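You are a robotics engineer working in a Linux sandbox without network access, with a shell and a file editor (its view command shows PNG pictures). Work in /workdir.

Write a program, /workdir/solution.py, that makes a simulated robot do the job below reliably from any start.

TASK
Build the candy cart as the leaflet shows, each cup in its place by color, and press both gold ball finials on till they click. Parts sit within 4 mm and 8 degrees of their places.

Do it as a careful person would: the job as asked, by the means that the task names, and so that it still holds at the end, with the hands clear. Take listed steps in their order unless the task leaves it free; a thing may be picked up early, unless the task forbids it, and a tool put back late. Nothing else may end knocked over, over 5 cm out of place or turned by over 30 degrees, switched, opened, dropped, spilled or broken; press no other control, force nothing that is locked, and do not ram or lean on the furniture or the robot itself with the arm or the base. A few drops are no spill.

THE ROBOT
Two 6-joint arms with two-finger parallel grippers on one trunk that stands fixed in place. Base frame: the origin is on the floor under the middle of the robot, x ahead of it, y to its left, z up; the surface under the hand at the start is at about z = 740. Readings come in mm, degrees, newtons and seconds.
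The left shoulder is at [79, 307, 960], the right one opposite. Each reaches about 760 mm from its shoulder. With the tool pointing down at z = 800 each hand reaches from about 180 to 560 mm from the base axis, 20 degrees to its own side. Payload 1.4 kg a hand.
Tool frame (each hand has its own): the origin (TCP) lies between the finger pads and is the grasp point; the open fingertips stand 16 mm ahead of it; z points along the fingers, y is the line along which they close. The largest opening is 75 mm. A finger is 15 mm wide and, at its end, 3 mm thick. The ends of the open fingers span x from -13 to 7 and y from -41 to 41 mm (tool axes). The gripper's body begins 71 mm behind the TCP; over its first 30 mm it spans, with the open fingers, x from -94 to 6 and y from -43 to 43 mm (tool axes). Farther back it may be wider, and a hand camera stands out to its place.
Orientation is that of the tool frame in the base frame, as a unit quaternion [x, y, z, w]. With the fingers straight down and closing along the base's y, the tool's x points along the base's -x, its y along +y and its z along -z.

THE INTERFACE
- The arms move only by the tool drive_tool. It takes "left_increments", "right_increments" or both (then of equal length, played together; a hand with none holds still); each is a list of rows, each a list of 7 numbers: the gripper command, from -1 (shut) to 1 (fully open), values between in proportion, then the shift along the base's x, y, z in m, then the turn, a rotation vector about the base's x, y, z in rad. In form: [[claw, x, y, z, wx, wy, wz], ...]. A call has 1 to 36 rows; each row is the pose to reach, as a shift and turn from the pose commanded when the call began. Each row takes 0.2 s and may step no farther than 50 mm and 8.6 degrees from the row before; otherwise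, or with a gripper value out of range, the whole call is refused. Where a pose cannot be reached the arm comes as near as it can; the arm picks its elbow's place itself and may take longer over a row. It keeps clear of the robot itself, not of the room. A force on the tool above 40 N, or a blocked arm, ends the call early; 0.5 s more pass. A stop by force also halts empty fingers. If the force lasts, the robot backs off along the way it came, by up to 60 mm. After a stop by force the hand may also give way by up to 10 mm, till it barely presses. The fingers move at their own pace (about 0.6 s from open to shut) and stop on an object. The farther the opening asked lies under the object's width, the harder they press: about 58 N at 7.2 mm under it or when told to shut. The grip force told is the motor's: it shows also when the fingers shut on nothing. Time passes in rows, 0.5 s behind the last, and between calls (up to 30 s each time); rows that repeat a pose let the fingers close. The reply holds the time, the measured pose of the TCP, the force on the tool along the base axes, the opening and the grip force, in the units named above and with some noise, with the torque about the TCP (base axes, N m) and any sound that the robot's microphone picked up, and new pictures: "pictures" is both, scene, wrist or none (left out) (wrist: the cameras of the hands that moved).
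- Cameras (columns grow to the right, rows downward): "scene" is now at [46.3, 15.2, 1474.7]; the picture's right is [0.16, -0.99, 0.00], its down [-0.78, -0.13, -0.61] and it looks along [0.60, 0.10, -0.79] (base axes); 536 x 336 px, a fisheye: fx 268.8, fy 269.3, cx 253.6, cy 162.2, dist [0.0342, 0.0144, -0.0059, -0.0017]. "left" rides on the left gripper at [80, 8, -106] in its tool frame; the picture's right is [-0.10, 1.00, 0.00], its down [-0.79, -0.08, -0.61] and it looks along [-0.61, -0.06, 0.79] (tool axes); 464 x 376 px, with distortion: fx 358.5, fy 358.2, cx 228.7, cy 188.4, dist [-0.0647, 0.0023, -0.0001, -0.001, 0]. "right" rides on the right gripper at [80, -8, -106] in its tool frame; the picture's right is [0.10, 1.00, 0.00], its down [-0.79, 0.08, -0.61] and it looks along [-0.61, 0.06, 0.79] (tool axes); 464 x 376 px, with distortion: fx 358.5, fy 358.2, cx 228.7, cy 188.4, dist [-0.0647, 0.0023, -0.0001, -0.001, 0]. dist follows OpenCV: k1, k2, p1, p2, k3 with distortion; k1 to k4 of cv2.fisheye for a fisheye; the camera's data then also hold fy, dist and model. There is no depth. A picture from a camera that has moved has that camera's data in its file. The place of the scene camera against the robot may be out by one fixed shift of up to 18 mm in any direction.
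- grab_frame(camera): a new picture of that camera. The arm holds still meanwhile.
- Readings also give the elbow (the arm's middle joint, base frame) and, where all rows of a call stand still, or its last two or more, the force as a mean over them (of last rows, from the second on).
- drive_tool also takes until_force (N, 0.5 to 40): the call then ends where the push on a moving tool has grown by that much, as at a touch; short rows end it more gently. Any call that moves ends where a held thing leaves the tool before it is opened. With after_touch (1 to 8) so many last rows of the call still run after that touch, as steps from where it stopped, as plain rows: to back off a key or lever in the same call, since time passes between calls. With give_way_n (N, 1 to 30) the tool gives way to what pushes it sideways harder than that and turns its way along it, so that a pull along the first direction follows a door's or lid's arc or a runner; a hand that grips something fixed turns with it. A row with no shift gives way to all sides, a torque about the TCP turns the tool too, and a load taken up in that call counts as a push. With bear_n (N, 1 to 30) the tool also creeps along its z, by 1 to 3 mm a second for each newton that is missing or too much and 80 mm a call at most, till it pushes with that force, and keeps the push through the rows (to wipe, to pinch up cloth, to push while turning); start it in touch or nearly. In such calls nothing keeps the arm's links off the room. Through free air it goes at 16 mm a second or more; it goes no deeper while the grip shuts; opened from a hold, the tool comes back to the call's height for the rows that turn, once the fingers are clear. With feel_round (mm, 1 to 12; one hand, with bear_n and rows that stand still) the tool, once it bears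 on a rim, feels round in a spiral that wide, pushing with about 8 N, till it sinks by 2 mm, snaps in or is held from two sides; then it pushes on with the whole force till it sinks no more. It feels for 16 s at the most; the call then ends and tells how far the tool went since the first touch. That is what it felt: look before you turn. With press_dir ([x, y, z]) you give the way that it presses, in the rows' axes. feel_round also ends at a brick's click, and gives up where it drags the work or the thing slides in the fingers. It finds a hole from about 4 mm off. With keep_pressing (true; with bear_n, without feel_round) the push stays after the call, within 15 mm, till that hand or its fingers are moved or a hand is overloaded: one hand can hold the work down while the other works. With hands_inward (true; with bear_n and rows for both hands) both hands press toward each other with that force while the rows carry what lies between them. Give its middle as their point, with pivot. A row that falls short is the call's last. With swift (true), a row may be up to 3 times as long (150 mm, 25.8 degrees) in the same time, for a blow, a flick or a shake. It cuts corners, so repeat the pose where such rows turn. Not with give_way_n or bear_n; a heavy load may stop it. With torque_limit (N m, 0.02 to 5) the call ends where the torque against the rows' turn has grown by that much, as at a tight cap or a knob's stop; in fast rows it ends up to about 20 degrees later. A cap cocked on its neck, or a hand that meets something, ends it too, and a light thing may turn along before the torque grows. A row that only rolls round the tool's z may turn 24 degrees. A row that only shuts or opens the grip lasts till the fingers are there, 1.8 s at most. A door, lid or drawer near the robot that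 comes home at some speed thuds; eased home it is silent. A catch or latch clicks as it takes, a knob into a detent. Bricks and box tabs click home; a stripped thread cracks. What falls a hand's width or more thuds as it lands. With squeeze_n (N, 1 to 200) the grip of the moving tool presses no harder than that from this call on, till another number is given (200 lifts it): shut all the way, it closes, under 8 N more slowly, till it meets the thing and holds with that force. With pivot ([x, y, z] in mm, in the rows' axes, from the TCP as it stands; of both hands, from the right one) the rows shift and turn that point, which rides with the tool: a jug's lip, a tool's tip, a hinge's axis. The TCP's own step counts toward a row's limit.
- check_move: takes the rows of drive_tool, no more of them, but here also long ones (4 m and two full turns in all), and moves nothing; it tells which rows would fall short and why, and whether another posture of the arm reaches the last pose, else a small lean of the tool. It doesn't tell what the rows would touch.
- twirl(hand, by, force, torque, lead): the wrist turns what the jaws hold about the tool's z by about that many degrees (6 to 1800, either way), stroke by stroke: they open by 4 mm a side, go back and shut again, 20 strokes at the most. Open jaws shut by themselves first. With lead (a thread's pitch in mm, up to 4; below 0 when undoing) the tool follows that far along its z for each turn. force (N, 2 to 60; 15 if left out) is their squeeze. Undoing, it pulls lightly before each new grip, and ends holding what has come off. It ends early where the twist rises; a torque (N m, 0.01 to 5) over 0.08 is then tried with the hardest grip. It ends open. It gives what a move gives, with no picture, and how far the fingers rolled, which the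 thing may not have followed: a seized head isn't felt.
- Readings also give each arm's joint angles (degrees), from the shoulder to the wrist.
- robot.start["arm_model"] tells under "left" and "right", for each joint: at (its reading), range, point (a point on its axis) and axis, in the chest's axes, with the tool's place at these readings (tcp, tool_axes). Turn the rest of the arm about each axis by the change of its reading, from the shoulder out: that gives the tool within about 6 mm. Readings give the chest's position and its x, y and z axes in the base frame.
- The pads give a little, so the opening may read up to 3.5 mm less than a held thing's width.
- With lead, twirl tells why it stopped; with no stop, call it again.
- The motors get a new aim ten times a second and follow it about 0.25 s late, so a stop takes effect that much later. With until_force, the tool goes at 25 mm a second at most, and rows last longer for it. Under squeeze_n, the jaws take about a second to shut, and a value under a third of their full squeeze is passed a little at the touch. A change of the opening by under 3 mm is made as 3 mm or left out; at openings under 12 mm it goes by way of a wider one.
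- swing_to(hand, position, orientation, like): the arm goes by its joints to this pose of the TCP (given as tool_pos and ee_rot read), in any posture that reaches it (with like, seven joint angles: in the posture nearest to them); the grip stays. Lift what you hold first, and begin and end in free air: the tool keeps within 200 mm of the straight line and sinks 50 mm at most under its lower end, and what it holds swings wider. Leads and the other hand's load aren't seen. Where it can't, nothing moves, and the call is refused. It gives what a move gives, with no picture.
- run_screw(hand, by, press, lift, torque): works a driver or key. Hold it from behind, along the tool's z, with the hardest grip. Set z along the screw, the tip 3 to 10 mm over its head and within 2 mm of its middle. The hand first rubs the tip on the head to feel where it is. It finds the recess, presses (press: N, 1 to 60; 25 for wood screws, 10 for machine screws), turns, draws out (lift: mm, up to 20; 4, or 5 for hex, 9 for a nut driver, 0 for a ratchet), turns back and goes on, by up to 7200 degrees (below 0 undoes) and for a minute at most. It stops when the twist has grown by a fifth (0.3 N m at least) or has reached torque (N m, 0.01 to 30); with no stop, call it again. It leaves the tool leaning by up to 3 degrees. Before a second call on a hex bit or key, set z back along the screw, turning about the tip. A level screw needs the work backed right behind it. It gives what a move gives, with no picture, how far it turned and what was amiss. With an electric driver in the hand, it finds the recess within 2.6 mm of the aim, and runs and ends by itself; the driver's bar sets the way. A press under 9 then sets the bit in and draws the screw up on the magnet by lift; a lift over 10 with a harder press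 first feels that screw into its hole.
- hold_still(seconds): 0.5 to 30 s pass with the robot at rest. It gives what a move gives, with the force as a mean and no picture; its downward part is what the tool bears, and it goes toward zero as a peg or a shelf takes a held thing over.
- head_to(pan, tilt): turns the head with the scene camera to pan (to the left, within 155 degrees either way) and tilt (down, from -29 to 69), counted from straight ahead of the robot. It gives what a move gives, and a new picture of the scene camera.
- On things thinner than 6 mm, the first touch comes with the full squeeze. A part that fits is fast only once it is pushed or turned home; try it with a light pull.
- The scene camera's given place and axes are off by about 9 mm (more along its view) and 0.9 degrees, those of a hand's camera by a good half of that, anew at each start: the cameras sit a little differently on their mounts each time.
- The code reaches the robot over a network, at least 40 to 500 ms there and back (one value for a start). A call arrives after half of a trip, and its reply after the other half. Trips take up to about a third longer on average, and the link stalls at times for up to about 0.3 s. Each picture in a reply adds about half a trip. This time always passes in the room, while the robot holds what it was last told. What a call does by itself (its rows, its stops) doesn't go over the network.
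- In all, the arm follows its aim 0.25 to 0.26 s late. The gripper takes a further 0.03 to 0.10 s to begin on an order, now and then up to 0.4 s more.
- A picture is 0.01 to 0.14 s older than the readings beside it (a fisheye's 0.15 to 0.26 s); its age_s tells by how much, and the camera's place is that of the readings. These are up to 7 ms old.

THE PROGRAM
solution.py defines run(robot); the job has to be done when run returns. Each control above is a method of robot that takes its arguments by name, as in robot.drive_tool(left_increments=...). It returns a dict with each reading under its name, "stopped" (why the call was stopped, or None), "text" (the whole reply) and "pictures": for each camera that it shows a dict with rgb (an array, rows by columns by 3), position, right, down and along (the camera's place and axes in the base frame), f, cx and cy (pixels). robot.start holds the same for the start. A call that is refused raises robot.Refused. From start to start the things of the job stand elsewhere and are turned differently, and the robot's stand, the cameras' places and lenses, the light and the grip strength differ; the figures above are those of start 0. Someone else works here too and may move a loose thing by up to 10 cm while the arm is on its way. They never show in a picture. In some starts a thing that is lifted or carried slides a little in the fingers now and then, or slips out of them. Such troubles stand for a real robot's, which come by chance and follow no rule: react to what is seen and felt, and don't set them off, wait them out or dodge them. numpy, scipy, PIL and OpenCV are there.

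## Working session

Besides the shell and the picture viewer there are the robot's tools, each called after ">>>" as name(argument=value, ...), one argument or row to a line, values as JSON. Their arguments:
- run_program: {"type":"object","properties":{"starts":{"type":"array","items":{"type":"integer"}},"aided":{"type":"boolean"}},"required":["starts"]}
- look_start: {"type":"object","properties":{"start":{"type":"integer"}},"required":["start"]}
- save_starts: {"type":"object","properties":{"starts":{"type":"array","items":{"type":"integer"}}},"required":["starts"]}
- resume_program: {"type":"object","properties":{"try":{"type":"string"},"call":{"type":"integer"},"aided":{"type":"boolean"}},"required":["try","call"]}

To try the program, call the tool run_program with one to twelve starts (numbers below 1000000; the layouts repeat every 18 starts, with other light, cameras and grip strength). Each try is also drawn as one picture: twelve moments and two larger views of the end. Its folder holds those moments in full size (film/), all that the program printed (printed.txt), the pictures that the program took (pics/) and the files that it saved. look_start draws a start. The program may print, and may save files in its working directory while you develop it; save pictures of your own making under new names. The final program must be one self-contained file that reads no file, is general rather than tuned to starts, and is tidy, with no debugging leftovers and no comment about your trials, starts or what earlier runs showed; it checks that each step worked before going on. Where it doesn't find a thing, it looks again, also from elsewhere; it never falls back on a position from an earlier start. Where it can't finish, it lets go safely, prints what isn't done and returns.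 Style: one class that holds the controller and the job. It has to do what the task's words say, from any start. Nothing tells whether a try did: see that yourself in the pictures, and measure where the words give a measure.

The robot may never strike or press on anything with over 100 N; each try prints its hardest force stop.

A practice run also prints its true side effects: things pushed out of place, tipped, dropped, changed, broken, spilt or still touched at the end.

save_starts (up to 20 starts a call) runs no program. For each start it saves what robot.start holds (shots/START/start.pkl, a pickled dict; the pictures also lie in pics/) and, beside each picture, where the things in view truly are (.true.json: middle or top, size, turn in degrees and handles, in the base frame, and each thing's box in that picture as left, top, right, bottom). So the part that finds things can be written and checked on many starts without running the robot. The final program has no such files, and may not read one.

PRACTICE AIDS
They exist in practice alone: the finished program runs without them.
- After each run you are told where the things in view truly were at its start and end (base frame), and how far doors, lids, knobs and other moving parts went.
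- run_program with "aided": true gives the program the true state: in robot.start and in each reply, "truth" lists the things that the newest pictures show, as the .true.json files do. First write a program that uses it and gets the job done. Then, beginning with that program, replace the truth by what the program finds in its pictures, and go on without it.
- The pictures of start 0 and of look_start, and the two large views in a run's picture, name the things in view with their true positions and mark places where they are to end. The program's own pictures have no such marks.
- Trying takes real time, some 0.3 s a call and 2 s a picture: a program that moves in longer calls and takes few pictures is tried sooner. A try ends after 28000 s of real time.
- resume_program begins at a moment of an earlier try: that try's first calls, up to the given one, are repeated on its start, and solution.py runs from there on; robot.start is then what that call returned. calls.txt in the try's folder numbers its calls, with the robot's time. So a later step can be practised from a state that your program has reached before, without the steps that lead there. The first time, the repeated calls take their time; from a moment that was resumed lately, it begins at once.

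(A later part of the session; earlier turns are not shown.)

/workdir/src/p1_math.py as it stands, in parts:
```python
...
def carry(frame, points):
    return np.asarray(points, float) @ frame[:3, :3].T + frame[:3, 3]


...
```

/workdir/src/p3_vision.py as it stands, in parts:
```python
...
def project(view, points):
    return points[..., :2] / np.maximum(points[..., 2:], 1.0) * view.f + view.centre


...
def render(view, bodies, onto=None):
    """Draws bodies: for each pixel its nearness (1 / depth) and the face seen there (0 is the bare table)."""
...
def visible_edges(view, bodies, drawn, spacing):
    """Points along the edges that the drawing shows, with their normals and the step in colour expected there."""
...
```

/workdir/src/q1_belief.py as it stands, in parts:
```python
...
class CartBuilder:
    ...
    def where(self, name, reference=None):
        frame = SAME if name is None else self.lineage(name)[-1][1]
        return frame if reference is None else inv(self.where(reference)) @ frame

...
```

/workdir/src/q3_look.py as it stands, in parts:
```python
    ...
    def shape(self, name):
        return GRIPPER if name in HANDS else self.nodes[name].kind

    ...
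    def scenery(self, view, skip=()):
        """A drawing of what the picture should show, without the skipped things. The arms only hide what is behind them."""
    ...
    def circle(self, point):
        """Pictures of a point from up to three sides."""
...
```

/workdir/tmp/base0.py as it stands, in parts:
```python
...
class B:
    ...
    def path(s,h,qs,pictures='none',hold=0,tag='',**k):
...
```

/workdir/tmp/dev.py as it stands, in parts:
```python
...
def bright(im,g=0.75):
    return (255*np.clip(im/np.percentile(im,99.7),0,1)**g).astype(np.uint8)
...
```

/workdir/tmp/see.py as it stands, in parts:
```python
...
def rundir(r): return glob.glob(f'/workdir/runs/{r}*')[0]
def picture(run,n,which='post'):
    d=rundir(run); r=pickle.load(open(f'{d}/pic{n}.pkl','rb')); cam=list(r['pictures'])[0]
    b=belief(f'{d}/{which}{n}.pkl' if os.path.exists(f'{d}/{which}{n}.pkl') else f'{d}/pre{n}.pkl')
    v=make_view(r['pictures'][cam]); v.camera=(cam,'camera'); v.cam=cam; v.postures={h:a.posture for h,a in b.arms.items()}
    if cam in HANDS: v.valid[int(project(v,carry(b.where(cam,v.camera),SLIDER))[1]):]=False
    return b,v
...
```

```bash
cd /workdir/tmp; for s in 36 43; do echo == $s; grep -E '!!|\*\*|take|meet' ../runs/033_start$s/dbg.txt | tr -s ' ' | awk '{k=$0; sub(/^\[[0-9]+\]/,"",k); if(k!=p) print; p=k}' | cut -c1-170; done
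```

```text
== 36
[30] take wheel 2 left #1 w6 cost 1.2 tilt 13 at [246.3 367.5 834.8]
[43] !! DROP wheel 2 44/54 [298. 49.5 861. ]
[45] !! TROUBLE dropped
[60] !! find wheel 2 4 True [ 0. 0. 5000.] -> [282. 36.1 747. ] [ 0.5 0.9 -0. ]
[60] !! at wheel 2 None [282. 36.1 747. ] x [ 0.9 -0.5 0. ] y [ 0. -0. -1.] z [ 0.5 0.9 -0. ]
[60] !! TROUBLE no arm can fit the wheel 2
[73] !! at wheel 2 None [281.8 36.2 747.2] x [ 0.9 -0.5 0. ] y [ 0. -0. -1.] z [ 0.5 0.9 -0. ]
[73] !! TROUBLE no arm can fit the wheel 2
[86] !! at wheel 2 None [281.7 36.3 747.4] x [ 0.9 -0.5 0. ] y [ 0. -0. -1.] z [ 0.5 0.9 -0. ]
[86] !! TROUBLE no arm can fit the wheel 2
[86] !! GAVE UP wheel 2
[86] !! TROUBLE no arm can fit the wheel 1
[95] !! None {'left hand out of reach, approached as far as the arm can': "row 12 (row 12: the arm would meet the robot's body; short by 5.0 mm and 8.0 degrees)"} []
[98] !! at wheel 1 rack [244.9 253.7 790.5] x [-0. 1. -0.1] y [-1. -0. 0.] z [0. 0.1 1. ]
[98] !! TROUBLE no arm can fit the wheel 1
[107] !! None {'left hand out of reach, approached as far as the arm can': "row 12 (row 12: the arm would meet the robot's body; short by 6.0 mm and 9.0 degrees)"} []
[110] !! at wheel 1 rack [245.1 253.5 790.2] x [-0. 1. -0.1] y [-1. -0. 0.] z [0. 0.1 1. ]
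[110] !! TROUBLE no arm can fit the wheel 1
[119] !! None {'left hand out of reach, approached as far as the arm can': "row 12 (row 12: the arm would meet the robot's body; short by 5.0 mm and 8.0 degrees)"} []
[122] !! at wheel 1 rack [244.9 253.4 790.4] x [-0. 1. -0.1] y [-1. -0. 0.] z [0. 0.1 1. ]
[122] !! TROUBLE no arm can fit the wheel 1
[131] !! None {'left hand out of reach, approached as far as the arm can': "row 12 (row 12: the arm would meet the robot's body; short by 5.0 mm and 9.0 degrees)"} []
[134] !! at wheel 1 rack [244.9 253.5 790.4] x [-0. 1. -0.1] y [-1. -0. 0.] z [0. 0.1 1. ]
[134] !! TROUBLE no arm can fit the wheel 1
[143] !! None {'left hand out of reach, approached as far as the arm can': "row 12 (row 12: the arm would meet the robot's body; short by 5.0 mm and 9.0 degrees)"} []
[146] !! at wheel 1 rack [245. 253.4 790.5] x [-0. 1. -0.1] y [-1. -0. 0.] z [0. 0.1 1. ]
[146] !! TROUBLE no arm can fit the wheel 1
[146] !! GAVE UP wheel 1
[146] take pin 2 right #10 w12.7 cost 3.0 tilt 10 at [ 197.9 -232.6 771.9]
[146] take board left #7 w4 cost 1.0 tilt 30 at [ 236.6 -234. 795.3]
[166] !! TROUBLE the pin 2 isn't where it was
[214] ** put board l stand x3 [ 0.2 -0.4 0.6 0.4]
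[223] !! None {'right hand out of reach, approached as far as the arm can': "row 4 (row 4: the arm would meet the robot's body; short by 4.0 mm and 5.0 degrees)"} []
[224] !! None {'right hand out of reach, approached as far as the arm can': "row 2 (row 2: the arm would meet the robot's body; short by 5.0 mm and 6.0 degrees)"} []
[229] !! at pin 2 None [ 195.6 -233.9 754.4] x [ 1. 0. -0.] y [-0. 1. -0.] z [0. 0. 1.]
[229] take pin 2 right #10 w12.7 cost 3.0 tilt 10 at [ 198. -233.8 771.8]
[229] take board left #7 w4 cost 1.1 tilt 30 at [ 236.2 -234.4 795.6]
[243] !! TROUBLE the pin 2 isn't where it was
[329] ** put board l stand x5 [-0.7 0.8 -0.2 0.6]
[338] !! None {'right hand out of reach, approached as far as the arm can': "row 5 (row 5: the arm would meet the robot's body; short by 7.0 mm and 9.0 degrees)"} []
[339] !! None {'right hand out of reach, approached as far as the arm can': "row 3 (row 3: the arm would meet the robot's body; short by 8.0 mm and 9.0 degrees)"} []
[344] !! at pin 2 None [ 195.3 -233.8 754.3] x [ 1. 0. -0.] y [-0. 1. -0.] z [0. 0. 1.]
[344] take pin 2 right #10 w12.7 cost 3.0 tilt 10 at [ 197.7 -233.7 771.7]
[344] take board left #7 w4 cost 1.1 tilt 30 at [ 236.6 -233.2 795.4]
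[361] !! TROUBLE the pin 2 isn't where it was
[397] ** put board l stand x2 [-0.1 0.2 0.8 1.9]
[406] !! None {'right hand out of reach, approached as far as the arm can': "row 4 (row 4: the arm would meet the robot's body; short by 3.0 mm and 4.0 degrees)"} []
[407] !! None {'right hand out of reach, approached as far as the arm can': "row 2 (row 2: the arm would meet the robot's body; short by 5.0 mm and 6.0 degrees)"} []
[412] !! at pin 2 None [ 195.4 -233.8 754.2] x [ 1. 0. -0.] y [-0. 1. -0.] z [0. 0. 1.]
[412] take pin 2 right #9 w12.7 cost 3.9 tilt 15 at [ 198.5 -233.6 771.4]
[412] take board left #9 w4 cost 1.4 tilt 50 at [ 236.2 -231.5 794. ]
[588] !! TROUBLE the pin 2 won't go in
[597] ** put pin 2 r None x12 [0. 0. 0. 0.]
[601] !! find pin 2 2 False [ 195.5 -233.6 739.7] -> [ 195.5 -233.6 739.7] [0. 0. 1.]
[639] ** put board l stand x14 [-0.1 -0.5 -0.1 1.3]
[648] !! None {'right hand out of reach, approached as far as the arm can': "row 6 (row 6: the arm would meet the robot's body; short by 7.0 mm and 8.0 degrees)"} []
[653] !! find pin 2 4 True [ 195.5 -233.6 739.7] -> [ 181.3 -237.5 746.4] [ 0.6 -0.8 0. ]
[653] !! at pin 2 None [ 190.2 -248.9 746.4] x [0.8 0.6 0. ] y [-0. 0. 1.] z [ 0.6 -0.8 0. ]
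[653] take pin 1 right #10 w12.7 cost 4.6 tilt 10 at [ 206.4 -125.6 771.9]
[668] !! DROP pin 1 16/24 [268.2 -59.5 806.5]
[670] !! TROUBLE dropped
[686] !! find pin 1 4 True [ 0. 0. 5000.] -> [251.4 2.1 746.4] [ 0.3 -1. 0. ]
[686] !! at pin 1 None [255.2 -11.9 746.4] x [ 1. 0.3 -0. ] y [0. 0. 1.] z [ 0.3 -1. 0. ]
[686] !! TROUBLE no arm can fit the pin 1
[686] !! GAVE UP pin 1
[686] !! TROUBLE no arm can fit the pin 2
[693] !! None {'right hand out of reach, approached as far as the arm can': "row 9 (row 9: the arm would meet the robot's body; short by 6.0 mm and 8.0 degrees)"} []
[694] !! None {'right hand out of reach, approached as far as the arm can': "row 2 (row 2: the arm would meet the robot's body; short by 6.0 mm and 7.0 degrees)"} []
[695] !! None {'right hand out of reach, approached as far as the arm can': "row 2 (row 2: the arm would meet the robot's body; short by 4.0 mm and 4.0 degrees)"} []
[702] !! at pin 2 None [ 190.3 -249.1 746.3] x [0.8 0.6 0. ] y [-0. -0. 1.] z [ 0.6 -0.8 -0. ]
[702] !! TROUBLE no arm can fit the pin 2
[711] !! None {'right hand out of reach, approached as far as the arm can': "row 2 (row 2: the arm would meet the robot's body; short by 8.0 mm and 5.0 degrees)"} []
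[712] !! None {'right hand out of reach, approached as far as the arm can': "row 6 (row 6: the arm would meet the robot's body; short by 3.0 mm and 4.0 degrees)"} []
[719] !! at pin 2 None [ 190.3 -249.2 746.3] x [0.8 0.6 0. ] y [-0. -0. 1.] z [ 0.6 -0.8 -0. ]
[719] !! TROUBLE no arm can fit the pin 2
[726] !! None {'right hand out of reach, approached as far as the arm can': "row 9 (row 9: the arm would meet the robot's body; short by 6.0 mm and 8.0 degrees)"} []
[727] !! None {'right hand out of reach, approached as far as the arm can': "row 2 (row 2: the arm would meet the robot's body; short by 8.0 mm and 7.0 degrees)"} []
[728] !! None {'right hand out of reach, approached as far as the arm can': "row 2 (row 2: the arm would meet the robot's body; short by 6.0 mm and 7.0 degrees)"} []
[735] !! at pin 2 None [ 190.3 -249.2 746.3] x [0.8 0.6 0. ] y [-0. -0. 1.] z [ 0.6 -0.8 -0. ]
[735] !! TROUBLE no arm can fit the pin 2
[742] !! None {'right hand out of reach, approached as far as the arm can': "row 9 (row 9: the arm would meet the robot's body; short by 4.0 mm and 6.0 degrees)"} []
[743] !! None {'right hand out of reach, approached as far as the arm can': "row 2 (row 2: the arm would meet the robot's body; short by 7.0 mm and 7.0 degrees)"} []
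[744] !! None {'right hand out of reach, approached as far as the arm can': "row 2 (row 2: the arm would meet the robot's body; short by 4.0 mm and 5.0 degrees)"} []
[751] !! at pin 2 None [ 190.3 -249.2 746.3] x [0.8 0.6 0. ] y [-0. -0. 1.] z [ 0.6 -0.8 0. ]
[751] !! TROUBLE no arm can fit the pin 2
[758] !! None {'right hand out of reach, approached as far as the arm can': "row 9 (row 9: the arm would meet the robot's body; short by 3.0 mm and 3.0 degrees)"} []
[759] !! None {'right hand out of reach, approached as far as the arm can': "row 2 (row 2: the arm would meet the robot's body; short by 8.0 mm and 6.0 degrees)"} []
[760] !! None {'right hand out of reach, approached as far as the arm can': "row 2 (row 2: the arm would meet the robot's body; short by 5.0 mm and 5.0 degrees)"} []
[767] !! at pin 2 None [ 190.3 -249.2 746.3] x [0.8 0.6 0. ] y [-0. -0. 1.] z [ 0.6 -0.8 0. ]
[767] !! TROUBLE no arm can fit the pin 2
[767] !! GAVE UP pin 2
[767] ** real 1694 cpu 318
== 43
[30] take deck left #20 w17 cost 0.7 tilt 20 at [511.3 38.2 816.7]
[47] ** put deck l None x0 [-1.8 1.6 -0. 0.1]
[47] take wheel 2 left #2 w6 cost 1.1 tilt 17 at [347.9 410. 835.3]
[77] ** put wheel 2 l deck x1 [ 0.7 -0.6 -0.1 0.4]
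[77] take wheel 1 left #2 w6 cost 1.2 tilt 3 at [347.3 317.4 833.3]
[111] ** put wheel 1 l deck x1 [ 0.1 -0.1 -0.5 0.3]
[111] take pin 1 left #7 w12.7 cost 3.6 tilt 40 at [ 448.4 -128.5 766.6]
[124] !! DROP pin 1 25/42 [478.5 58.5 902. ]
[125] !! None {'heard': 'thud'} ['heard: thud']
[126] !! TROUBLE dropped
[141] !! find pin 1 4 False [ 0. 0. 5000.] -> [ 0. 0. 5000.] [0. 0. 1.]
[163] !! find pin 1 13 True [ 0. 0. 5000.] -> [ 467.7 -201.2 746.3] [-0.6 0.8 -0. ]
[163] !! at pin 1 None [ 458.3 -190.1 746.3] x [-0.8 -0.6 -0. ] y [-0. 0. 1.] z [-0.6 0.8 -0. ]
[163] take pin 2 left #0 w12.7 cost 3.3 tilt 30 at [ 478.4 -112. 767.4]
[206] ** put pin 2 l deck x1 [0.8 0.5 0.7 1.8]
[206] !! TROUBLE no arm can fit the pin 1
[219] !! at pin 1 None [ 458.9 -189.3 746.3] x [-0.8 -0.7 0. ] y [-0. 0. 1.] z [-0.7 0.8 -0. ]
[219] !! TROUBLE no arm can fit the pin 1
[232] !! at pin 1 None [ 459.1 -189.3 746.3] x [-0.8 -0.7 0. ] y [-0. 0. 1.] z [-0.7 0.8 -0. ]
[232] !! TROUBLE no arm can fit the pin 1
[245] !! at pin 1 None [ 459.2 -189.3 746.3] x [-0.8 -0.7 0. ] y [-0. 0. 1.] z [-0.7 0.8 -0. ]
[245] !! TROUBLE no arm can fit the pin 1
[258] !! at pin 1 None [ 459.2 -189.3 746.3] x [-0.8 -0.7 0. ] y [-0. 0. 1.] z [-0.7 0.8 -0. ]
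[258] !! TROUBLE no arm can fit the pin 1
[258] !! GAVE UP pin 1
[258] take handle right #5 w9.6 cost 1.2 tilt 20 at [327. 117.6 769.4]
[287] ** put handle r deck x1 [ 0.8 -0.2 0.8 0.2]
[287] take teal right #5 w44 cost 1.1 tilt 20 at [ 437.7 -206.4 774.5]
[298] !! DROP teal 6/18 [ 484.5 -151.7 813.3]
[300] !! TROUBLE dropped
[315] !! find teal 4 True [ 0. 0. 5000.] -> [ 475.6 -156.4 740. ] [0. 0. 1.]
[315] !! at teal None [ 475.6 -156.4 757. ] x [ 1. -0. -0.] y [ 0. 1. -0.] z [0. 0. 1.]
[315] take teal right #5 w44 cost 1.1 tilt 20 at [ 473.7 -158.3 774.5]
[337] ** put teal r deck x1 [ 0. 0.8 -0.5 0.9]
[337] take orange right #5 w44 cost 1.1 tilt 20 at [ 472.5 -350.9 774.5]
[348] !! DROP orange 30/30 [467.2 19.3 817.5]
[350] !! TROUBLE dropped
[365] !! find orange 4 False [ 0. 0. 5000.] -> [ 0. 0. 5000.] [0. 0. 1.]
[389] !! find orange 14 True [ 0. 0. 5000.] -> [469.9 21.5 799.4] [-0. -0. 1.]
[389] !! at orange None [469.6 20.9 816.4] x [1. 0.3 0. ] y [-0.3 1. 0. ] z [-0. -0. 1.]
[389] take orange left #5 w44 cost 1.3 tilt 20 at [467.3 22.3 834. ]
[413] ** put orange l deck x1 [ 0.2 -0.9 0.5 1.4]
[413] take purple left #4 w44 cost 1.0 tilt 10 at [314.1 -10.1 774.9]
[420] !! find deck 2 False [468.9 20.3 805.6] -> [468.9 20.3 805.6] [0. 0. 1.]
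[426] !! DROP purple 10/24 [358.3 15.9 844. ]
[428] !! TROUBLE dropped
[443] !! find purple 4 True [ 0. 0. 5000.] -> [303.2 -32.7 772.7] [-0. 0. -1.]
[443] !! at purple None [303.1 -32.3 755.7] x [ 0. -1. -0.] y [-1. -0. 0.] z [-0. 0. -1.]
[443] meet right 11 4.4 -> 2.1 7 (array([294.3, 85.1, 894.2]), array([ 0.4, 0.8, -0.4])) 6s
[443] take purple right #11 w37.5 cost 4.4 tilt 41 at [302. -37.7 770.7]
[452] meet right 11 4.4 -> 2.0 3 (array([ 341.9, -178.6, 915.8]), array([ 0.3, 0.9, -0.3])) 6s
[454] take purple left #3 w44 cost 2.0 tilt 86 at [ 336.6 -144.4 913. ]
[484] ** put purple l deck x1 [1.5 0.5 0.5 0.3]
[484] take rail 1 left #31 w6 cost 2.6 tilt 10 at [407.4 374.6 778.9]
[512] ** put rail 1 l deck x1 [0.6 0.3 0.3 0.1]
[512] take rail 2 left #22 w6 cost 2.7 tilt 10 at [467.3 360.5 778.9]
[547] ** put rail 2 l deck x2 [0.6 0.2 0.6 0.6]
[547] take upright 2 left #25 w44 cost 1.2 tilt 40 at [527.3 400. 868. ]
[574] ** put upright 2 l deck x1 [ 0. -0.2 0.4 0.6]
[574] take upright 1 left #23 w44 cost 1.0 tilt 20 at [529.6 309.7 869.6]
[584] !! DROP upright 1 22/22 [386.4 69.2 823.8]
[586] !! TROUBLE dropped
[601] !! find upright 1 4 False [ 0. 0. 5000.] -> [ 0. 0. 5000.] [0. 0. 1.]
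[627] !! find upright 1 15 False [ 0. 0. 5000.] -> [ 0. 0. 5000.] [0. 0. 1.]
[627] !! TROUBLE the upright 1 is nowhere to be seen
[640] !! find upright 1 4 False [ 0. 0. 5000.] -> [ 0. 0. 5000.] [0. 0. 1.]
[664] !! find upright 1 14 True [ 0. 0. 5000.] -> [430.3 99.5 806.1] [ 0. -0. 1.]
[664] !! at upright 1 None [431.3 99.3 865. ] x [ 0.7 0.7 -0. ] y [-0.7 0.7 0. ] z [ 0. -0. 1.]
[664] !! TROUBLE no arm can fit the upright 1
[677] !! at upright 1 None [431.3 99.3 865. ] x [ 0.7 0.7 -0. ] y [-0.7 0.7 0. ] z [ 0. -0. 1.]
[677] !! TROUBLE no arm can fit the upright 1
[690] !! at upright 1 None [431.3 99.3 865. ] x [ 0.7 0.7 -0. ] y [-0.7 0.7 0. ] z [ 0. -0. 1.]
[690] !! TROUBLE no arm can fit the upright 1
[690] !! GAVE UP upright 1
[690] ** real 1672 cpu 424
```

```bash
cd /workdir/tmp; for s in 38 42; do echo == $s; grep -E '!!|\*\*|take|meet' ../runs/033_start$s/dbg.txt | tr -s ' ' | awk '{k=$0; sub(/^\[[0-9]+\]/,"",k); if(k!=p) print; p=k}' | sed 's/approached as far as the arm can//' | cut -c1-130; done
```

```text
== 38
[30] take deck left #5 w17 cost 1.2 tilt 50 at [644.4 7.3 814.3]
[53] ** put deck l None x0 [ 0.6 3.2 -0. 0.2]
[53] take wheel 1 right #2 w6 cost 1.2 tilt 48 at [396. 232.8 830.3]
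[87] ** put wheel 1 r deck x1 [-0. -0.3 -0.3 0.4]
[87] take wheel 2 left #2 w6 cost 1.3 tilt 18 at [397. 359.8 834.7]
[102] !! DROP wheel 2 34/34 [561.9 11.7 787.2]
[104] !! TROUBLE dropped
[124] ** put wheel 2 l rack x1 [ 0.6 0.5 -0.7 0.1]
[124] take wheel 2 left #2 w6 cost 1.3 tilt 18 at [397.9 360. 833.8]
[163] ** put wheel 2 l deck x2 [-0. 0.4 -0.2 0.5]
[163] take pin 2 right #7 w12.7 cost 2.8 tilt 40 at [535.6 67. 766.6]
[211] ** put pin 2 r deck x2 [-0.2 0.1 -0.7 1. ]
[211] take pin 1 left #0 w12.7 cost 3.7 tilt 30 at [490.3 7.6 767.4]
[449] !! TROUBLE the left arm can't reach
[458] ** put pin 1 l None x9 [0. 0. 0. 0.]
[471] !! find pin 1 4 False [489.3 1.9 740. ] -> [489.3 1.9 740. ] [-0. 0. 1.]
[497] !! find pin 1 15 False [489.3 1.9 740. ] -> [489.3 1.9 740. ] [-0. 0. 1.]
[497] !! TROUBLE the pin 1 is nowhere to be seen
[510] !! find pin 1 4 False [489.3 1.9 740. ] -> [489.3 1.9 740. ] [-0. 0. 1.]
[534] !! find pin 1 14 False [489.3 1.9 740. ] -> [489.3 1.9 740. ] [-0. 0. 1.]
[534] !! TROUBLE the pin 1 is nowhere to be seen
[547] !! find pin 1 4 False [489.3 1.9 740. ] -> [489.3 1.9 740. ] [-0. 0. 1.]
[571] !! find pin 1 14 False [489.3 1.9 740. ] -> [489.3 1.9 740. ] [-0. 0. 1.]
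[571] !! TROUBLE the pin 1 is nowhere to be seen
[584] !! find pin 1 4 False [489.3 1.9 740. ] -> [489.3 1.9 740. ] [-0. 0. 1.]
[610] !! find pin 1 15 False [489.3 1.9 740. ] -> [489.3 1.9 740. ] [-0. 0. 1.]
[610] !! TROUBLE the pin 1 is nowhere to be seen
[610] !! GAVE UP pin 1
[610] take handle left #4 w9.6 cost 1.2 tilt 10 at [376. 71.7 769.4]
[614] !! find deck 2 False [504.9 -96.9 806.1] -> [504.9 -96.9 806.1] [ 0. -0. 1.]
[614] !! find pin 1 2 False [489.3 1.9 740. ] -> [489.3 1.9 740. ] [-0. 0. 1.]
[628] !! find deck 2 True [504.9 -96.9 806.1] -> [464.1 -78.1 806. ] [-0. 0. 1.]
[628] !! TROUBLE the left arm has no free way
[632] !! find pin 1 2 False [489.3 1.9 740. ] -> [489.3 1.9 740. ] [-0. 0. 1.]
[644] ** put handle l cradle x1 [1.3 0.6 0.5 0.3]
[644] take handle left #5 w9.6 cost 1.2 tilt 20 at [377.7 73. 769.6]
[648] !! find pin 1 2 False [489.3 1.9 740. ] -> [489.3 1.9 740. ] [-0. 0. 1.]
[661] !! TROUBLE the left arm can't reach
[665] !! find pin 1 2 False [489.3 1.9 740. ] -> [489.3 1.9 740. ] [-0. 0. 1.]
[681] ** put handle l cradle x2 [0.2 0.1 0.8 0.2]
[681] take handle left #4 w9.6 cost 1.2 tilt 10 at [377.8 71.7 770.5]
[685] !! find pin 1 2 False [489.3 1.9 740. ] -> [489.3 1.9 740. ] [-0. 0. 1.]
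[711] ** put handle l deck x1 [-1. -0.1 0.9 0.4]
[711] take teal right #6 w44 cost 2.8 tilt 30 at [ 424.2 -163.4 773.9]
[737] ** put teal r deck x1 [ 0.6 -0.3 0.3 0.8]
[737] take orange right #4 w44 cost 1.0 tilt 10 at [ 513.8 -409.1 774.8]
[767] ** put orange r deck x1 [-0. 0.3 -0.2 0.9]
[767] take purple right #6 w44 cost 1.2 tilt 30 at [ 663.9 -199.9 774. ]
[790] ** put purple r deck x1 [-0.1 0.6 -0. 0.6]
[790] take rail 1 left #15 w6 cost 2.8 tilt 30 at [456.4 294.1 777.9]
[817] ** put rail 1 l deck x1 [-0.3 0.1 0.1 0.2]
[817] take rail 2 left #14 w6 cost 2.6 tilt 20 at [516.3 295.2 778.4]
[829] !! find pin 1 2 False [489.3 1.9 740. ] -> [489.3 1.9 740. ] [-0. 0. 1.]
[843] ** put rail 2 l deck x1 [-0.4 0.1 0.2 0.1]
[843] take upright 1 left #24 w44 cost 1.1 tilt 30 at [577.4 259.9 868.9]
[871] ** put upright 1 l deck x1 [-0.1 0.5 0.6 0.2]
[871] meet left 23 0.5 -> 6.1 72 (array([335.5, 226. , 897.4]), array([ 0.1, -0.7, -0.7])) 3s
[871] meet left 26 0.6 -> 6.5 72 (array([300.9, 27.3, 910.1]), array([-0.1, -0.9, -0.3])) 2s
[871] meet left 25 0.5 -> 6.1 72 (array([418.1, 131.8, 883.8]), array([-0.1, -0.3, -0.9])) 2s
[871] meet left 24 0.5 -> 6.1 72 (array([254.8, 2.8, 899.7]), array([ 0.3, -0.6, -0.7])) 2s
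[871] take upright 2 left #23 w44 cost 0.5 tilt 20 at [578.8 350. 869.6]
[886] meet left 23 0.5 -> 6.2 72 (array([258. , 76.5, 897.3]), array([ 0.5, -0.7, -0.5])) 3s
[888] take upright 2 right #72 w6 cost 6.2 tilt 42 at [269.6 32.2 866.3]
[933] ** put upright 2 r deck x2 [ 0.1 -0. 1.2 0.6]
[933] take canopy right #15 w22 cost 2.0 tilt 50 at [ 748.5 -321.4 778.8]
[945] !! DROP canopy 35/38 [498.3 -93. 953.3]
[947] !! TROUBLE dropped
[962] !! find canopy 4 True [ 0. 0. 5000.] -> [ 594.4 -243.7 757.3] [ 0. -0. 1.]
[962] !! at canopy None [ 594.4 -243.7 759.5] x [ 0.7 0.7 -0. ] y [-0.7 0.7 0. ] z [ 0. -0. 1.]
[962] take canopy right #21 w22 cost 0.9 tilt 30 at [ 591.7 -246.7 780.7]
[977] !! TROUBLE the fingers missed the canopy
[990] !! at canopy None [ 588.4 -238.8 759.3] x [ 0.7 0.7 -0. ] y [-0.7 0.7 -0. ] z [-0. 0. 1.]
[990] take canopy right #22 w22 cost 1.6 tilt 40 at [ 584.9 -242.5 779.7]
[1004] !! TROUBLE the fingers missed the canopy
[1017] !! at canopy None [ 585.2 -234.8 758.9] x [0.7 0.7 0. ] y [-0.7 0.7 0. ] z [ 0. -0. 1.]
[1017] take canopy right #21 w22 cost 2.0 tilt 30 at [ 582.9 -238.1 780.1]
[1029] !! TROUBLE the fingers missed the canopy
[1042] !! at canopy None [ 585.2 -234.8 758.9] x [0.7 0.7 0. ] y [-0.7 0.7 0. ] z [ 0. -0. 1.]
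[1042] take canopy right #21 w22 cost 2.7 tilt 30 at [ 582.9 -238.1 780.1]
[1058] !! TROUBLE the fingers missed the canopy
[1058] !! GAVE UP canopy
[1058] ** real 2353 cpu 468
== 42
[30] take deck left #13 w17 cost 0.6 tilt 10 at [506.7 148.5 817.1]
[51] ** put deck l None x0 [-0.3 0.5 0. 0.1]
[51] take wheel 1 right #2 w6 cost 1.2 tilt 48 at [346.1 283.1 830.6]
[73] !! DROP wheel 1 11/36 [429.1 204.7 920.7]
[74] !! None {'heard': 'thud'} ['heard: thud']
[75] !! TROUBLE dropped
[90] !! find wheel 1 4 True [ 0. 0. 5000.] -> [428.4 207. 783.9] [ 0.2 0.6 -0.8]
[90] !! at wheel 1 None [428.4 207. 783.9] x [-0.3 -0.7 -0.6] y [-0.9 0.4 0. ] z [ 0.2 0.6 -0.8]
[90] take wheel 1 left #2 w6 cost 2.0 tilt 32 at [424.8 198.7 827.3]
[135] ** put wheel 1 l deck x2 [-0.8 -0.8 0.6 0.1]
[135] take wheel 2 left #1 w6 cost 1.2 tilt 38 at [347.1 380.3 826.1]
[169] ** put wheel 2 l deck x1 [-0.7 0.1 0.6 0.3]
[169] take pin 2 right #0 w12.7 cost 2.3 tilt 30 at [ 574. -230.4 767.4]
[207] ** put pin 2 r deck x2 [-0.1 0.3 0.6 1.4]
[207] take pin 1 right #12 w12.7 cost 2.2 tilt 0 at [ 569.1 -153.3 772. ]
[274] ** put pin 1 r stand x3 [-0.5 0.7 -0.6 1.2]
[274] take pin 1 left #11 w12.7 cost 3.8 tilt 4 at [338.1 -82.4 778.4]
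[318] ** put pin 1 l deck x2 [ 0.3 -0.6 0.7 1.9]
[318] take handle left #4 w9.6 cost 1.2 tilt 10 at [326.7 121.7 769.6]
[331] !! DROP handle 1/15 [330.1 119. 800.6]
[332] !! None {'heard': 'thud'} ['heard: thud']
[333] !! TROUBLE dropped
[348] !! find handle 4 False [ 0. 0. 5000.] -> [ 0. 0. 5000.] [0. 0. 1.]
[372] !! find handle 14 False [ 0. 0. 5000.] -> [ 0. 0. 5000.] [0. 0. 1.]
[372] !! TROUBLE the handle is nowhere to be seen
[385] !! find handle 4 False [ 0. 0. 5000.] -> [ 0. 0. 5000.] [0. 0. 1.]
[407] !! find handle 13 False [ 0. 0. 5000.] -> [ 0. 0. 5000.] [0. 0. 1.]
[407] !! TROUBLE the handle is nowhere to be seen
[420] !! find handle 4 False [ 0. 0. 5000.] -> [ 0. 0. 5000.] [0. 0. 1.]
[444] !! find handle 14 False [ 0. 0. 5000.] -> [ 0. 0. 5000.] [0. 0. 1.]
[444] !! TROUBLE the handle is nowhere to be seen
[457] !! find handle 4 False [ 0. 0. 5000.] -> [ 0. 0. 5000.] [0. 0. 1.]
[481] !! find handle 14 False [ 0. 0. 5000.] -> [ 0. 0. 5000.] [0. 0. 1.]
[481] !! TROUBLE the handle is nowhere to be seen
[481] !! GAVE UP handle
[481] take teal right #4 w44 cost 1.0 tilt 10 at [ 461.1 -207.1 774.9]
[514] ** put teal r deck x1 [ 0.6 -0.1 0. 1.1]
[514] take orange right #4 w44 cost 1.0 tilt 10 at [ 318.8 -355.2 774.9]
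[535] ** put orange r deck x1 [ 0.1 0.1 -0.6 0.8]
[535] take purple right #5 w44 cost 1.0 tilt 20 at [ 414.7 -130.6 774.4]
[538] !! TROUBLE the purple isn't where it was
[551] !! find purple 4 True [ 417.5 -130.7 739.9] -> [ 431.1 -198.3 740. ] [-0. 0. 1.]
[551] !! at purple None [ 431.1 -198.3 757. ] x [ 1. -0. 0.] y [ 0. 1. -0.] z [-0. 0. 1.]
[551] take purple right #5 w44 cost 1.0 tilt 20 at [ 429.7 -200.6 774.5]
[579] ** put purple r deck x1 [ 0.1 0.3 -0.2 1.2]
[579] take rail 1 left #13 w6 cost 2.4 tilt 10 at [406.6 346.5 778.9]
[591] !! DROP rail 1 24/33 [417.6 59.4 902.4]
[593] !! TROUBLE dropped
[609] !! find rail 1 4 True [ 0. 0. 5000.] -> [424.3 54.6 808.7] [-0.2 1. -0. ]
[609] !! at rail 1 None [423.1 61.2 808.7] x [-1. -0.2 -0. ] y [-0. 0. 1.] z [-0.2 1. -0. ]
[609] !! TROUBLE no arm can fit the rail 1
[622] !! at rail 1 None [423. 61.3 808.6] x [-1. -0.2 -0. ] y [-0. 0. 1.] z [-0.2 1. -0. ]
[622] !! TROUBLE no arm can fit the rail 1
[635] !! at rail 1 None [423. 61.3 808.7] x [-1. -0.2 -0. ] y [-0. 0. 1.] z [-0.2 1. -0. ]
[635] !! TROUBLE no arm can fit the rail 1
[648] !! at rail 1 None [423. 61.3 808.7] x [-1. -0.2 -0. ] y [-0. 0. 1.] z [-0.2 1. -0. ]
[648] take rail 2 left #14 w6 cost 3.4 tilt 20 at [466.6 345.1 778.6]
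[679] ** put rail 2 l deck x1 [-0.4 -0.5 0.3 0.6]
[679] !! TROUBLE no arm can fit the rail 1
[692] !! at rail 1 None [423. 61.5 808.3] x [-1. -0.2 0. ] y [-0. 0. 1.] z [-0.2 1. -0. ]
[692] !! TROUBLE no arm can fit the rail 1
[705] !! at rail 1 None [422.9 61.7 808.4] x [-1. -0.2 0. ] y [-0. 0. 1.] z [-0.2 1. -0. ]
[705] !! TROUBLE no arm can fit the rail 1
[718] !! at rail 1 None [422.9 61.7 808.4] x [-1. -0.2 0. ] y [-0. 0. 1.] z [-0.2 1. -0. ]
[718] !! TROUBLE no arm can fit the rail 1
[731] !! at rail 1 None [422.9 61.8 808.5] x [-1. -0.2 0. ] y [-0. 0. 1.] z [-0.2 1. -0. ]
[731] !! TROUBLE no arm can fit the rail 1
[731] !! GAVE UP rail 1
[731] take upright 1 left #23 w44 cost 1.1 tilt 20 at [529.1 310. 869.8]
[770] ** put upright 1 l deck x1 [0.2 0.1 0.3 0.7]
[770] take upright 2 left #6 w6 cost 1.1 tilt 30 at [531.6 395.8 839.1]
[831] ** put upright 2 l deck x3 [ 0.3 -0.2 0.3 0.5]
[831] take canopy right #23 w22 cost 1.3 tilt 50 at [ 719.2 -281. 779. ]
[908] ** put canopy r deck x2 [-0.4 0.8 0.6 0. ]
[908] take ball 1 right #6 w23 cost 5.2 tilt 30 at [ 455.8 -265.6 757.8]
[926] !! DROP ball 1 8/31 [ 499.7 -188.2 834. ]
[928] !! TROUBLE dropped
[943] !! find ball 1 4 True [ 0. 0. 5000.] -> [ 453.1 -249.7 740. ] [0. 0. 1.]
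[943] !! at ball 1 None [ 453.1 -249.7 751. ] x [ 1. 0. -0.] y [-0. 1. -0.] z [0. 0. 1.]
[943] take ball 1 right #6 w23 cost 5.2 tilt 30 at [ 451.1 -253.1 757.9]
[953] !! TROUBLE the right arm has no free way
[961] ** put ball 1 r None x0 [ 1.1 -0.4 0. 0. ]
[961] take ball 1 right #6 w23 cost 5.6 tilt 30 at [ 448. -251. 757.9]
[989] !! None {'heard': 'snap'} []
[994] ** put ball 1 r canopy x1 [ 0.3 0.3 -0.5 1.1]
[994] take ball 2 right #4 w23 cost 2.7 tilt 10 at [ 352.2 -248.1 758.9]
[1022] !! None {'heard': 'snap'} []
[1027] ** put ball 2 r canopy x1 [-0.4 -0. -0.3 0.8]
[1027] take board right #7 w4 cost 1.2 tilt 30 at [ 336.6 -191.3 795.2]
[1074] ** put board r canopy x2 [-0.2 -0. -1. 0.2]
[1074] ** real 2669 cpu 499
```

```bash
cd /workdir/tmp; awk -F'[][]' '$2>=160 && $2<=166 || $2>=412 && $2<=500' ../runs/033_start36/dbg.txt | tr -s ' ' | cut -c1-150 | head -48; python3 see.py 033_start36 166:pin_2@60 431:pin_2@60 447:pin_2,deck@90 454:none
```

```text
[162] look l board:0.41/161/1/1.0 board:0.42/161/0/1.2
[162] held 3.0 [ 0.6 0. -0.9 -0. -1.9 0. ]
[166] look r pin 2:0.00/49/0/0.2 pin 2:0.05/51/6/19.8
[166] !! TROUBLE the pin 2 isn't where it was
[166] == step pin t=368
[412] find pin 2 4 True [ 195.4 -233.9 739.7] -> [ 195.4 -233.9 739.7] [0. 0. 1.]
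[412] !! at pin 2 None [ 195.4 -233.8 754.2] x [ 1. 0. -0.] y [-0. 1. -0.] z [0. 0. 1.]
[412] take pin 2 right #9 w12.7 cost 3.9 tilt 15 at [ 198.5 -233.6 771.4]
[412] take board left #9 w4 cost 1.4 tilt 50 at [ 236.2 -231.5 794. ]
[415] look l board:0.57/109/4/1.5
[419] look l board:0.52/119/3/1.0
[425] look l board:0.46/177/1/0.6 board:0.44/174/0/0.8
[425] held 3.0 [ 0. -0. -0.3 0.1 -0.2 0.1]
[429] look r pin 2:0.58/44/1/1.5
[434] look r pin 2:0.45/52/2/1.9
[440] look r pin 2:0.43/27/0/1.4 pin 2:0.47/32/0/2.0
[440] held 11.1 [-0.4 -0. 0.2 0. 0.8 -0. ]
[442] look r deck:0.82/504/5/2.2 pin 2:0.40/39/0/1.0 pin 2:0.40/36/0/1.0
[444] look r deck:0.84/469/4/1.1 pin 2:0.43/40/0/1.3 pin 2:0.41/38/0/1.9 handle:0.27/20/0/0.4
[450] look r deck:0.83/477/1/0.7 pin 2:0.45/40/0/0.8 pin 2:0.44/41/0/1.5
[455] adv 7.3 [-0. -0.3 13.7 0.8] -> [-0.6 -0.6 11.2 0.6] 11.2
[458] look r deck:0.83/455/2/0.7 pin 2:0.49/40/0/0.5 pin 2:0.48/38/0/0.8
[462] swing pin 2 1.8 1 [ 0.3 -0.2 13.5 0.4] -> [-2.8 -1.4 12.1 0.4]
[463] adv 7.3 [-2.8 -1.4 12.1 0.4] -> [-1.9 -0.1 11.5 0.4] 11.5
[464] watch ['right'] [174.3 497.1 990. ] [ 0. -0. -1.]
[465] look r deck:0.83/483/1/0.5 pin 2:0.45/40/0/0.4 pin 2:0.45/41/0/1.3
[467] look r deck:0.83/471/0/0.3 pin 2:0.44/38/0/0.4 pin 2:0.47/39/0/0.9
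[471] look r deck:0.82/487/7/1.5 pin 2:0.37/38/0/0.2 pin 2:0.40/38/0/0.4
[476] swing pin 2 1.8 2 [ 0. 0.1 12.8 0.2] -> [-0.8 1. 12. 0.2]
[477] adv 7.3 [-0.8 1. 12. 0.2] -> [-1.3 0.5 11.6 0.3] 11.6
[480] look r deck:0.81/469/3/1.0 pin 2:0.40/38/0/0.2 pin 2:0.45/38/0/0.6
[484] swing pin 2 1.8 3 [ 0.1 -0.1 14.1 0.6] -> [-0.5 0.1 12.1 0.6]
[485] adv 7.3 [-0.5 0.1 12.1 0.6] -> [-0.5 0.2 11.9 0.3] 11.9
[488] look r deck:0.83/482/1/0.4 pin 2:0.45/40/0/0.1 pin 2:0.45/40/0/0.5
[490] look r deck:0.82/484/2/0.8 pin 2:0.43/39/0/0.3 pin 2:0.41/39/0/0.4
[494] swing pin 2 2.5 4 [-0.2 0.4 14.3 0.5] -> [ 0.4 -0.1 11.7 0.5]
[495] adv 7.3 [ 0.4 -0.1 11.7 0.5] -> [-0. 0.8 11.9 0.8] 11.9
[498] look r deck:0.83/451/2/1.0 pin 2:0.45/39/0/0.3 pin 2:0.48/41/0/0.7Traceback (most recent call last):
  File "/workdir/tmp/see.py", line 18, in <module>
    b,v=picture(sys.argv[1],int(n)); names=names.replace('_',' ').split(',') if names else b.shown(v)
        ~~~~~~~^^^^^^^^^^^^^^^^^^^^
  File "/workdir/tmp/see.py", line 9, in picture
    d=rundir(run); r=pickle.load(open(f'{d}/pic{n}.pkl','rb')); cam=list(r['pictures'])[0]
                                 ~~~~^^^^^^^^^^^^^^^^^^^^^^^^
FileNotFoundError: [Errno 2] No such file or directory: '/workdir/runs/033_start36/pic431.pkl'
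```

View /tmp/see.png

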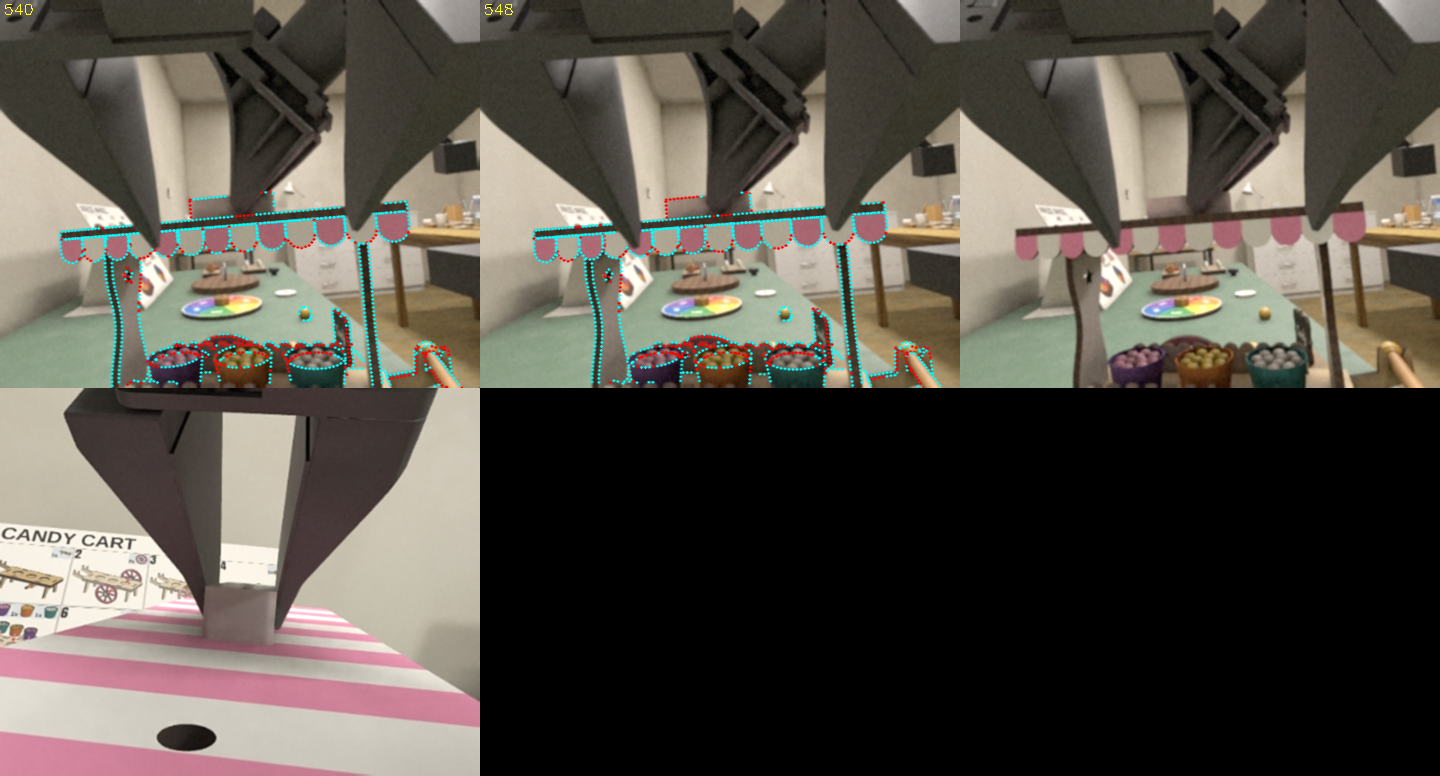

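```bash
cd /workdir/tmp; cat > z.py <<'EOF'
"""z.py run n:focus[+others][@halfsize] ... : zoom on the focus thing, raw and with the belief"""
from see import *
ims=[]
for a in sys.argv[2:]:
    a,_,crop=a.partition('@'); n,_,names=a.partition(':'); n=int(n); d=rundir(sys.argv[1]); h=int(crop or 45)
    while not os.path.exists(f'{d}/pic{n}.pkl'): n+=1
    b,v=picture(sys.argv[1],n); names=names.replace('_',' ').split('+')
    c=project(v,carry(b.where(names[0],v.camera),b.shape(names[0]).middle)); s=150/h
    M=np.array([[s,0,150-s*c[0]],[0,s,150-s*c[1]]]); im=cv2.warpAffine(np.ascontiguousarray(bright(v.image)[...,::-1]),M,(300,300),flags=cv2.INTER_CUBIC); raw=im.copy()
    bodies=b.bodies(names,v.camera); e=visible_edges(v,bodies,render(v,bodies,b.scenery(v,names)),2)
    for p in project(v,e.spots): cv2.circle(im,tuple(np.round((p*s+M[:,2])*16).astype(int).tolist()),16,(255,255,0),-1,cv2.LINE_AA,4)
    if v.cam!='scene': im,raw=im[::-1,::-1],raw[::-1,::-1]
    im=np.vstack([raw,im]); cv2.putText(im,str(n),(3,14),0,0.5,(0,255,255)); ims.append(im)
cv2.imwrite('/tmp/see.png',np.hstack(ims))
EOF
python3 z.py 033_start36 166:pin_2@90 429:pin_2 444:pin_2+deck+right 458:pin_2+deck+right 488:pin_2+deck+right
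```

```text
(no output)
```

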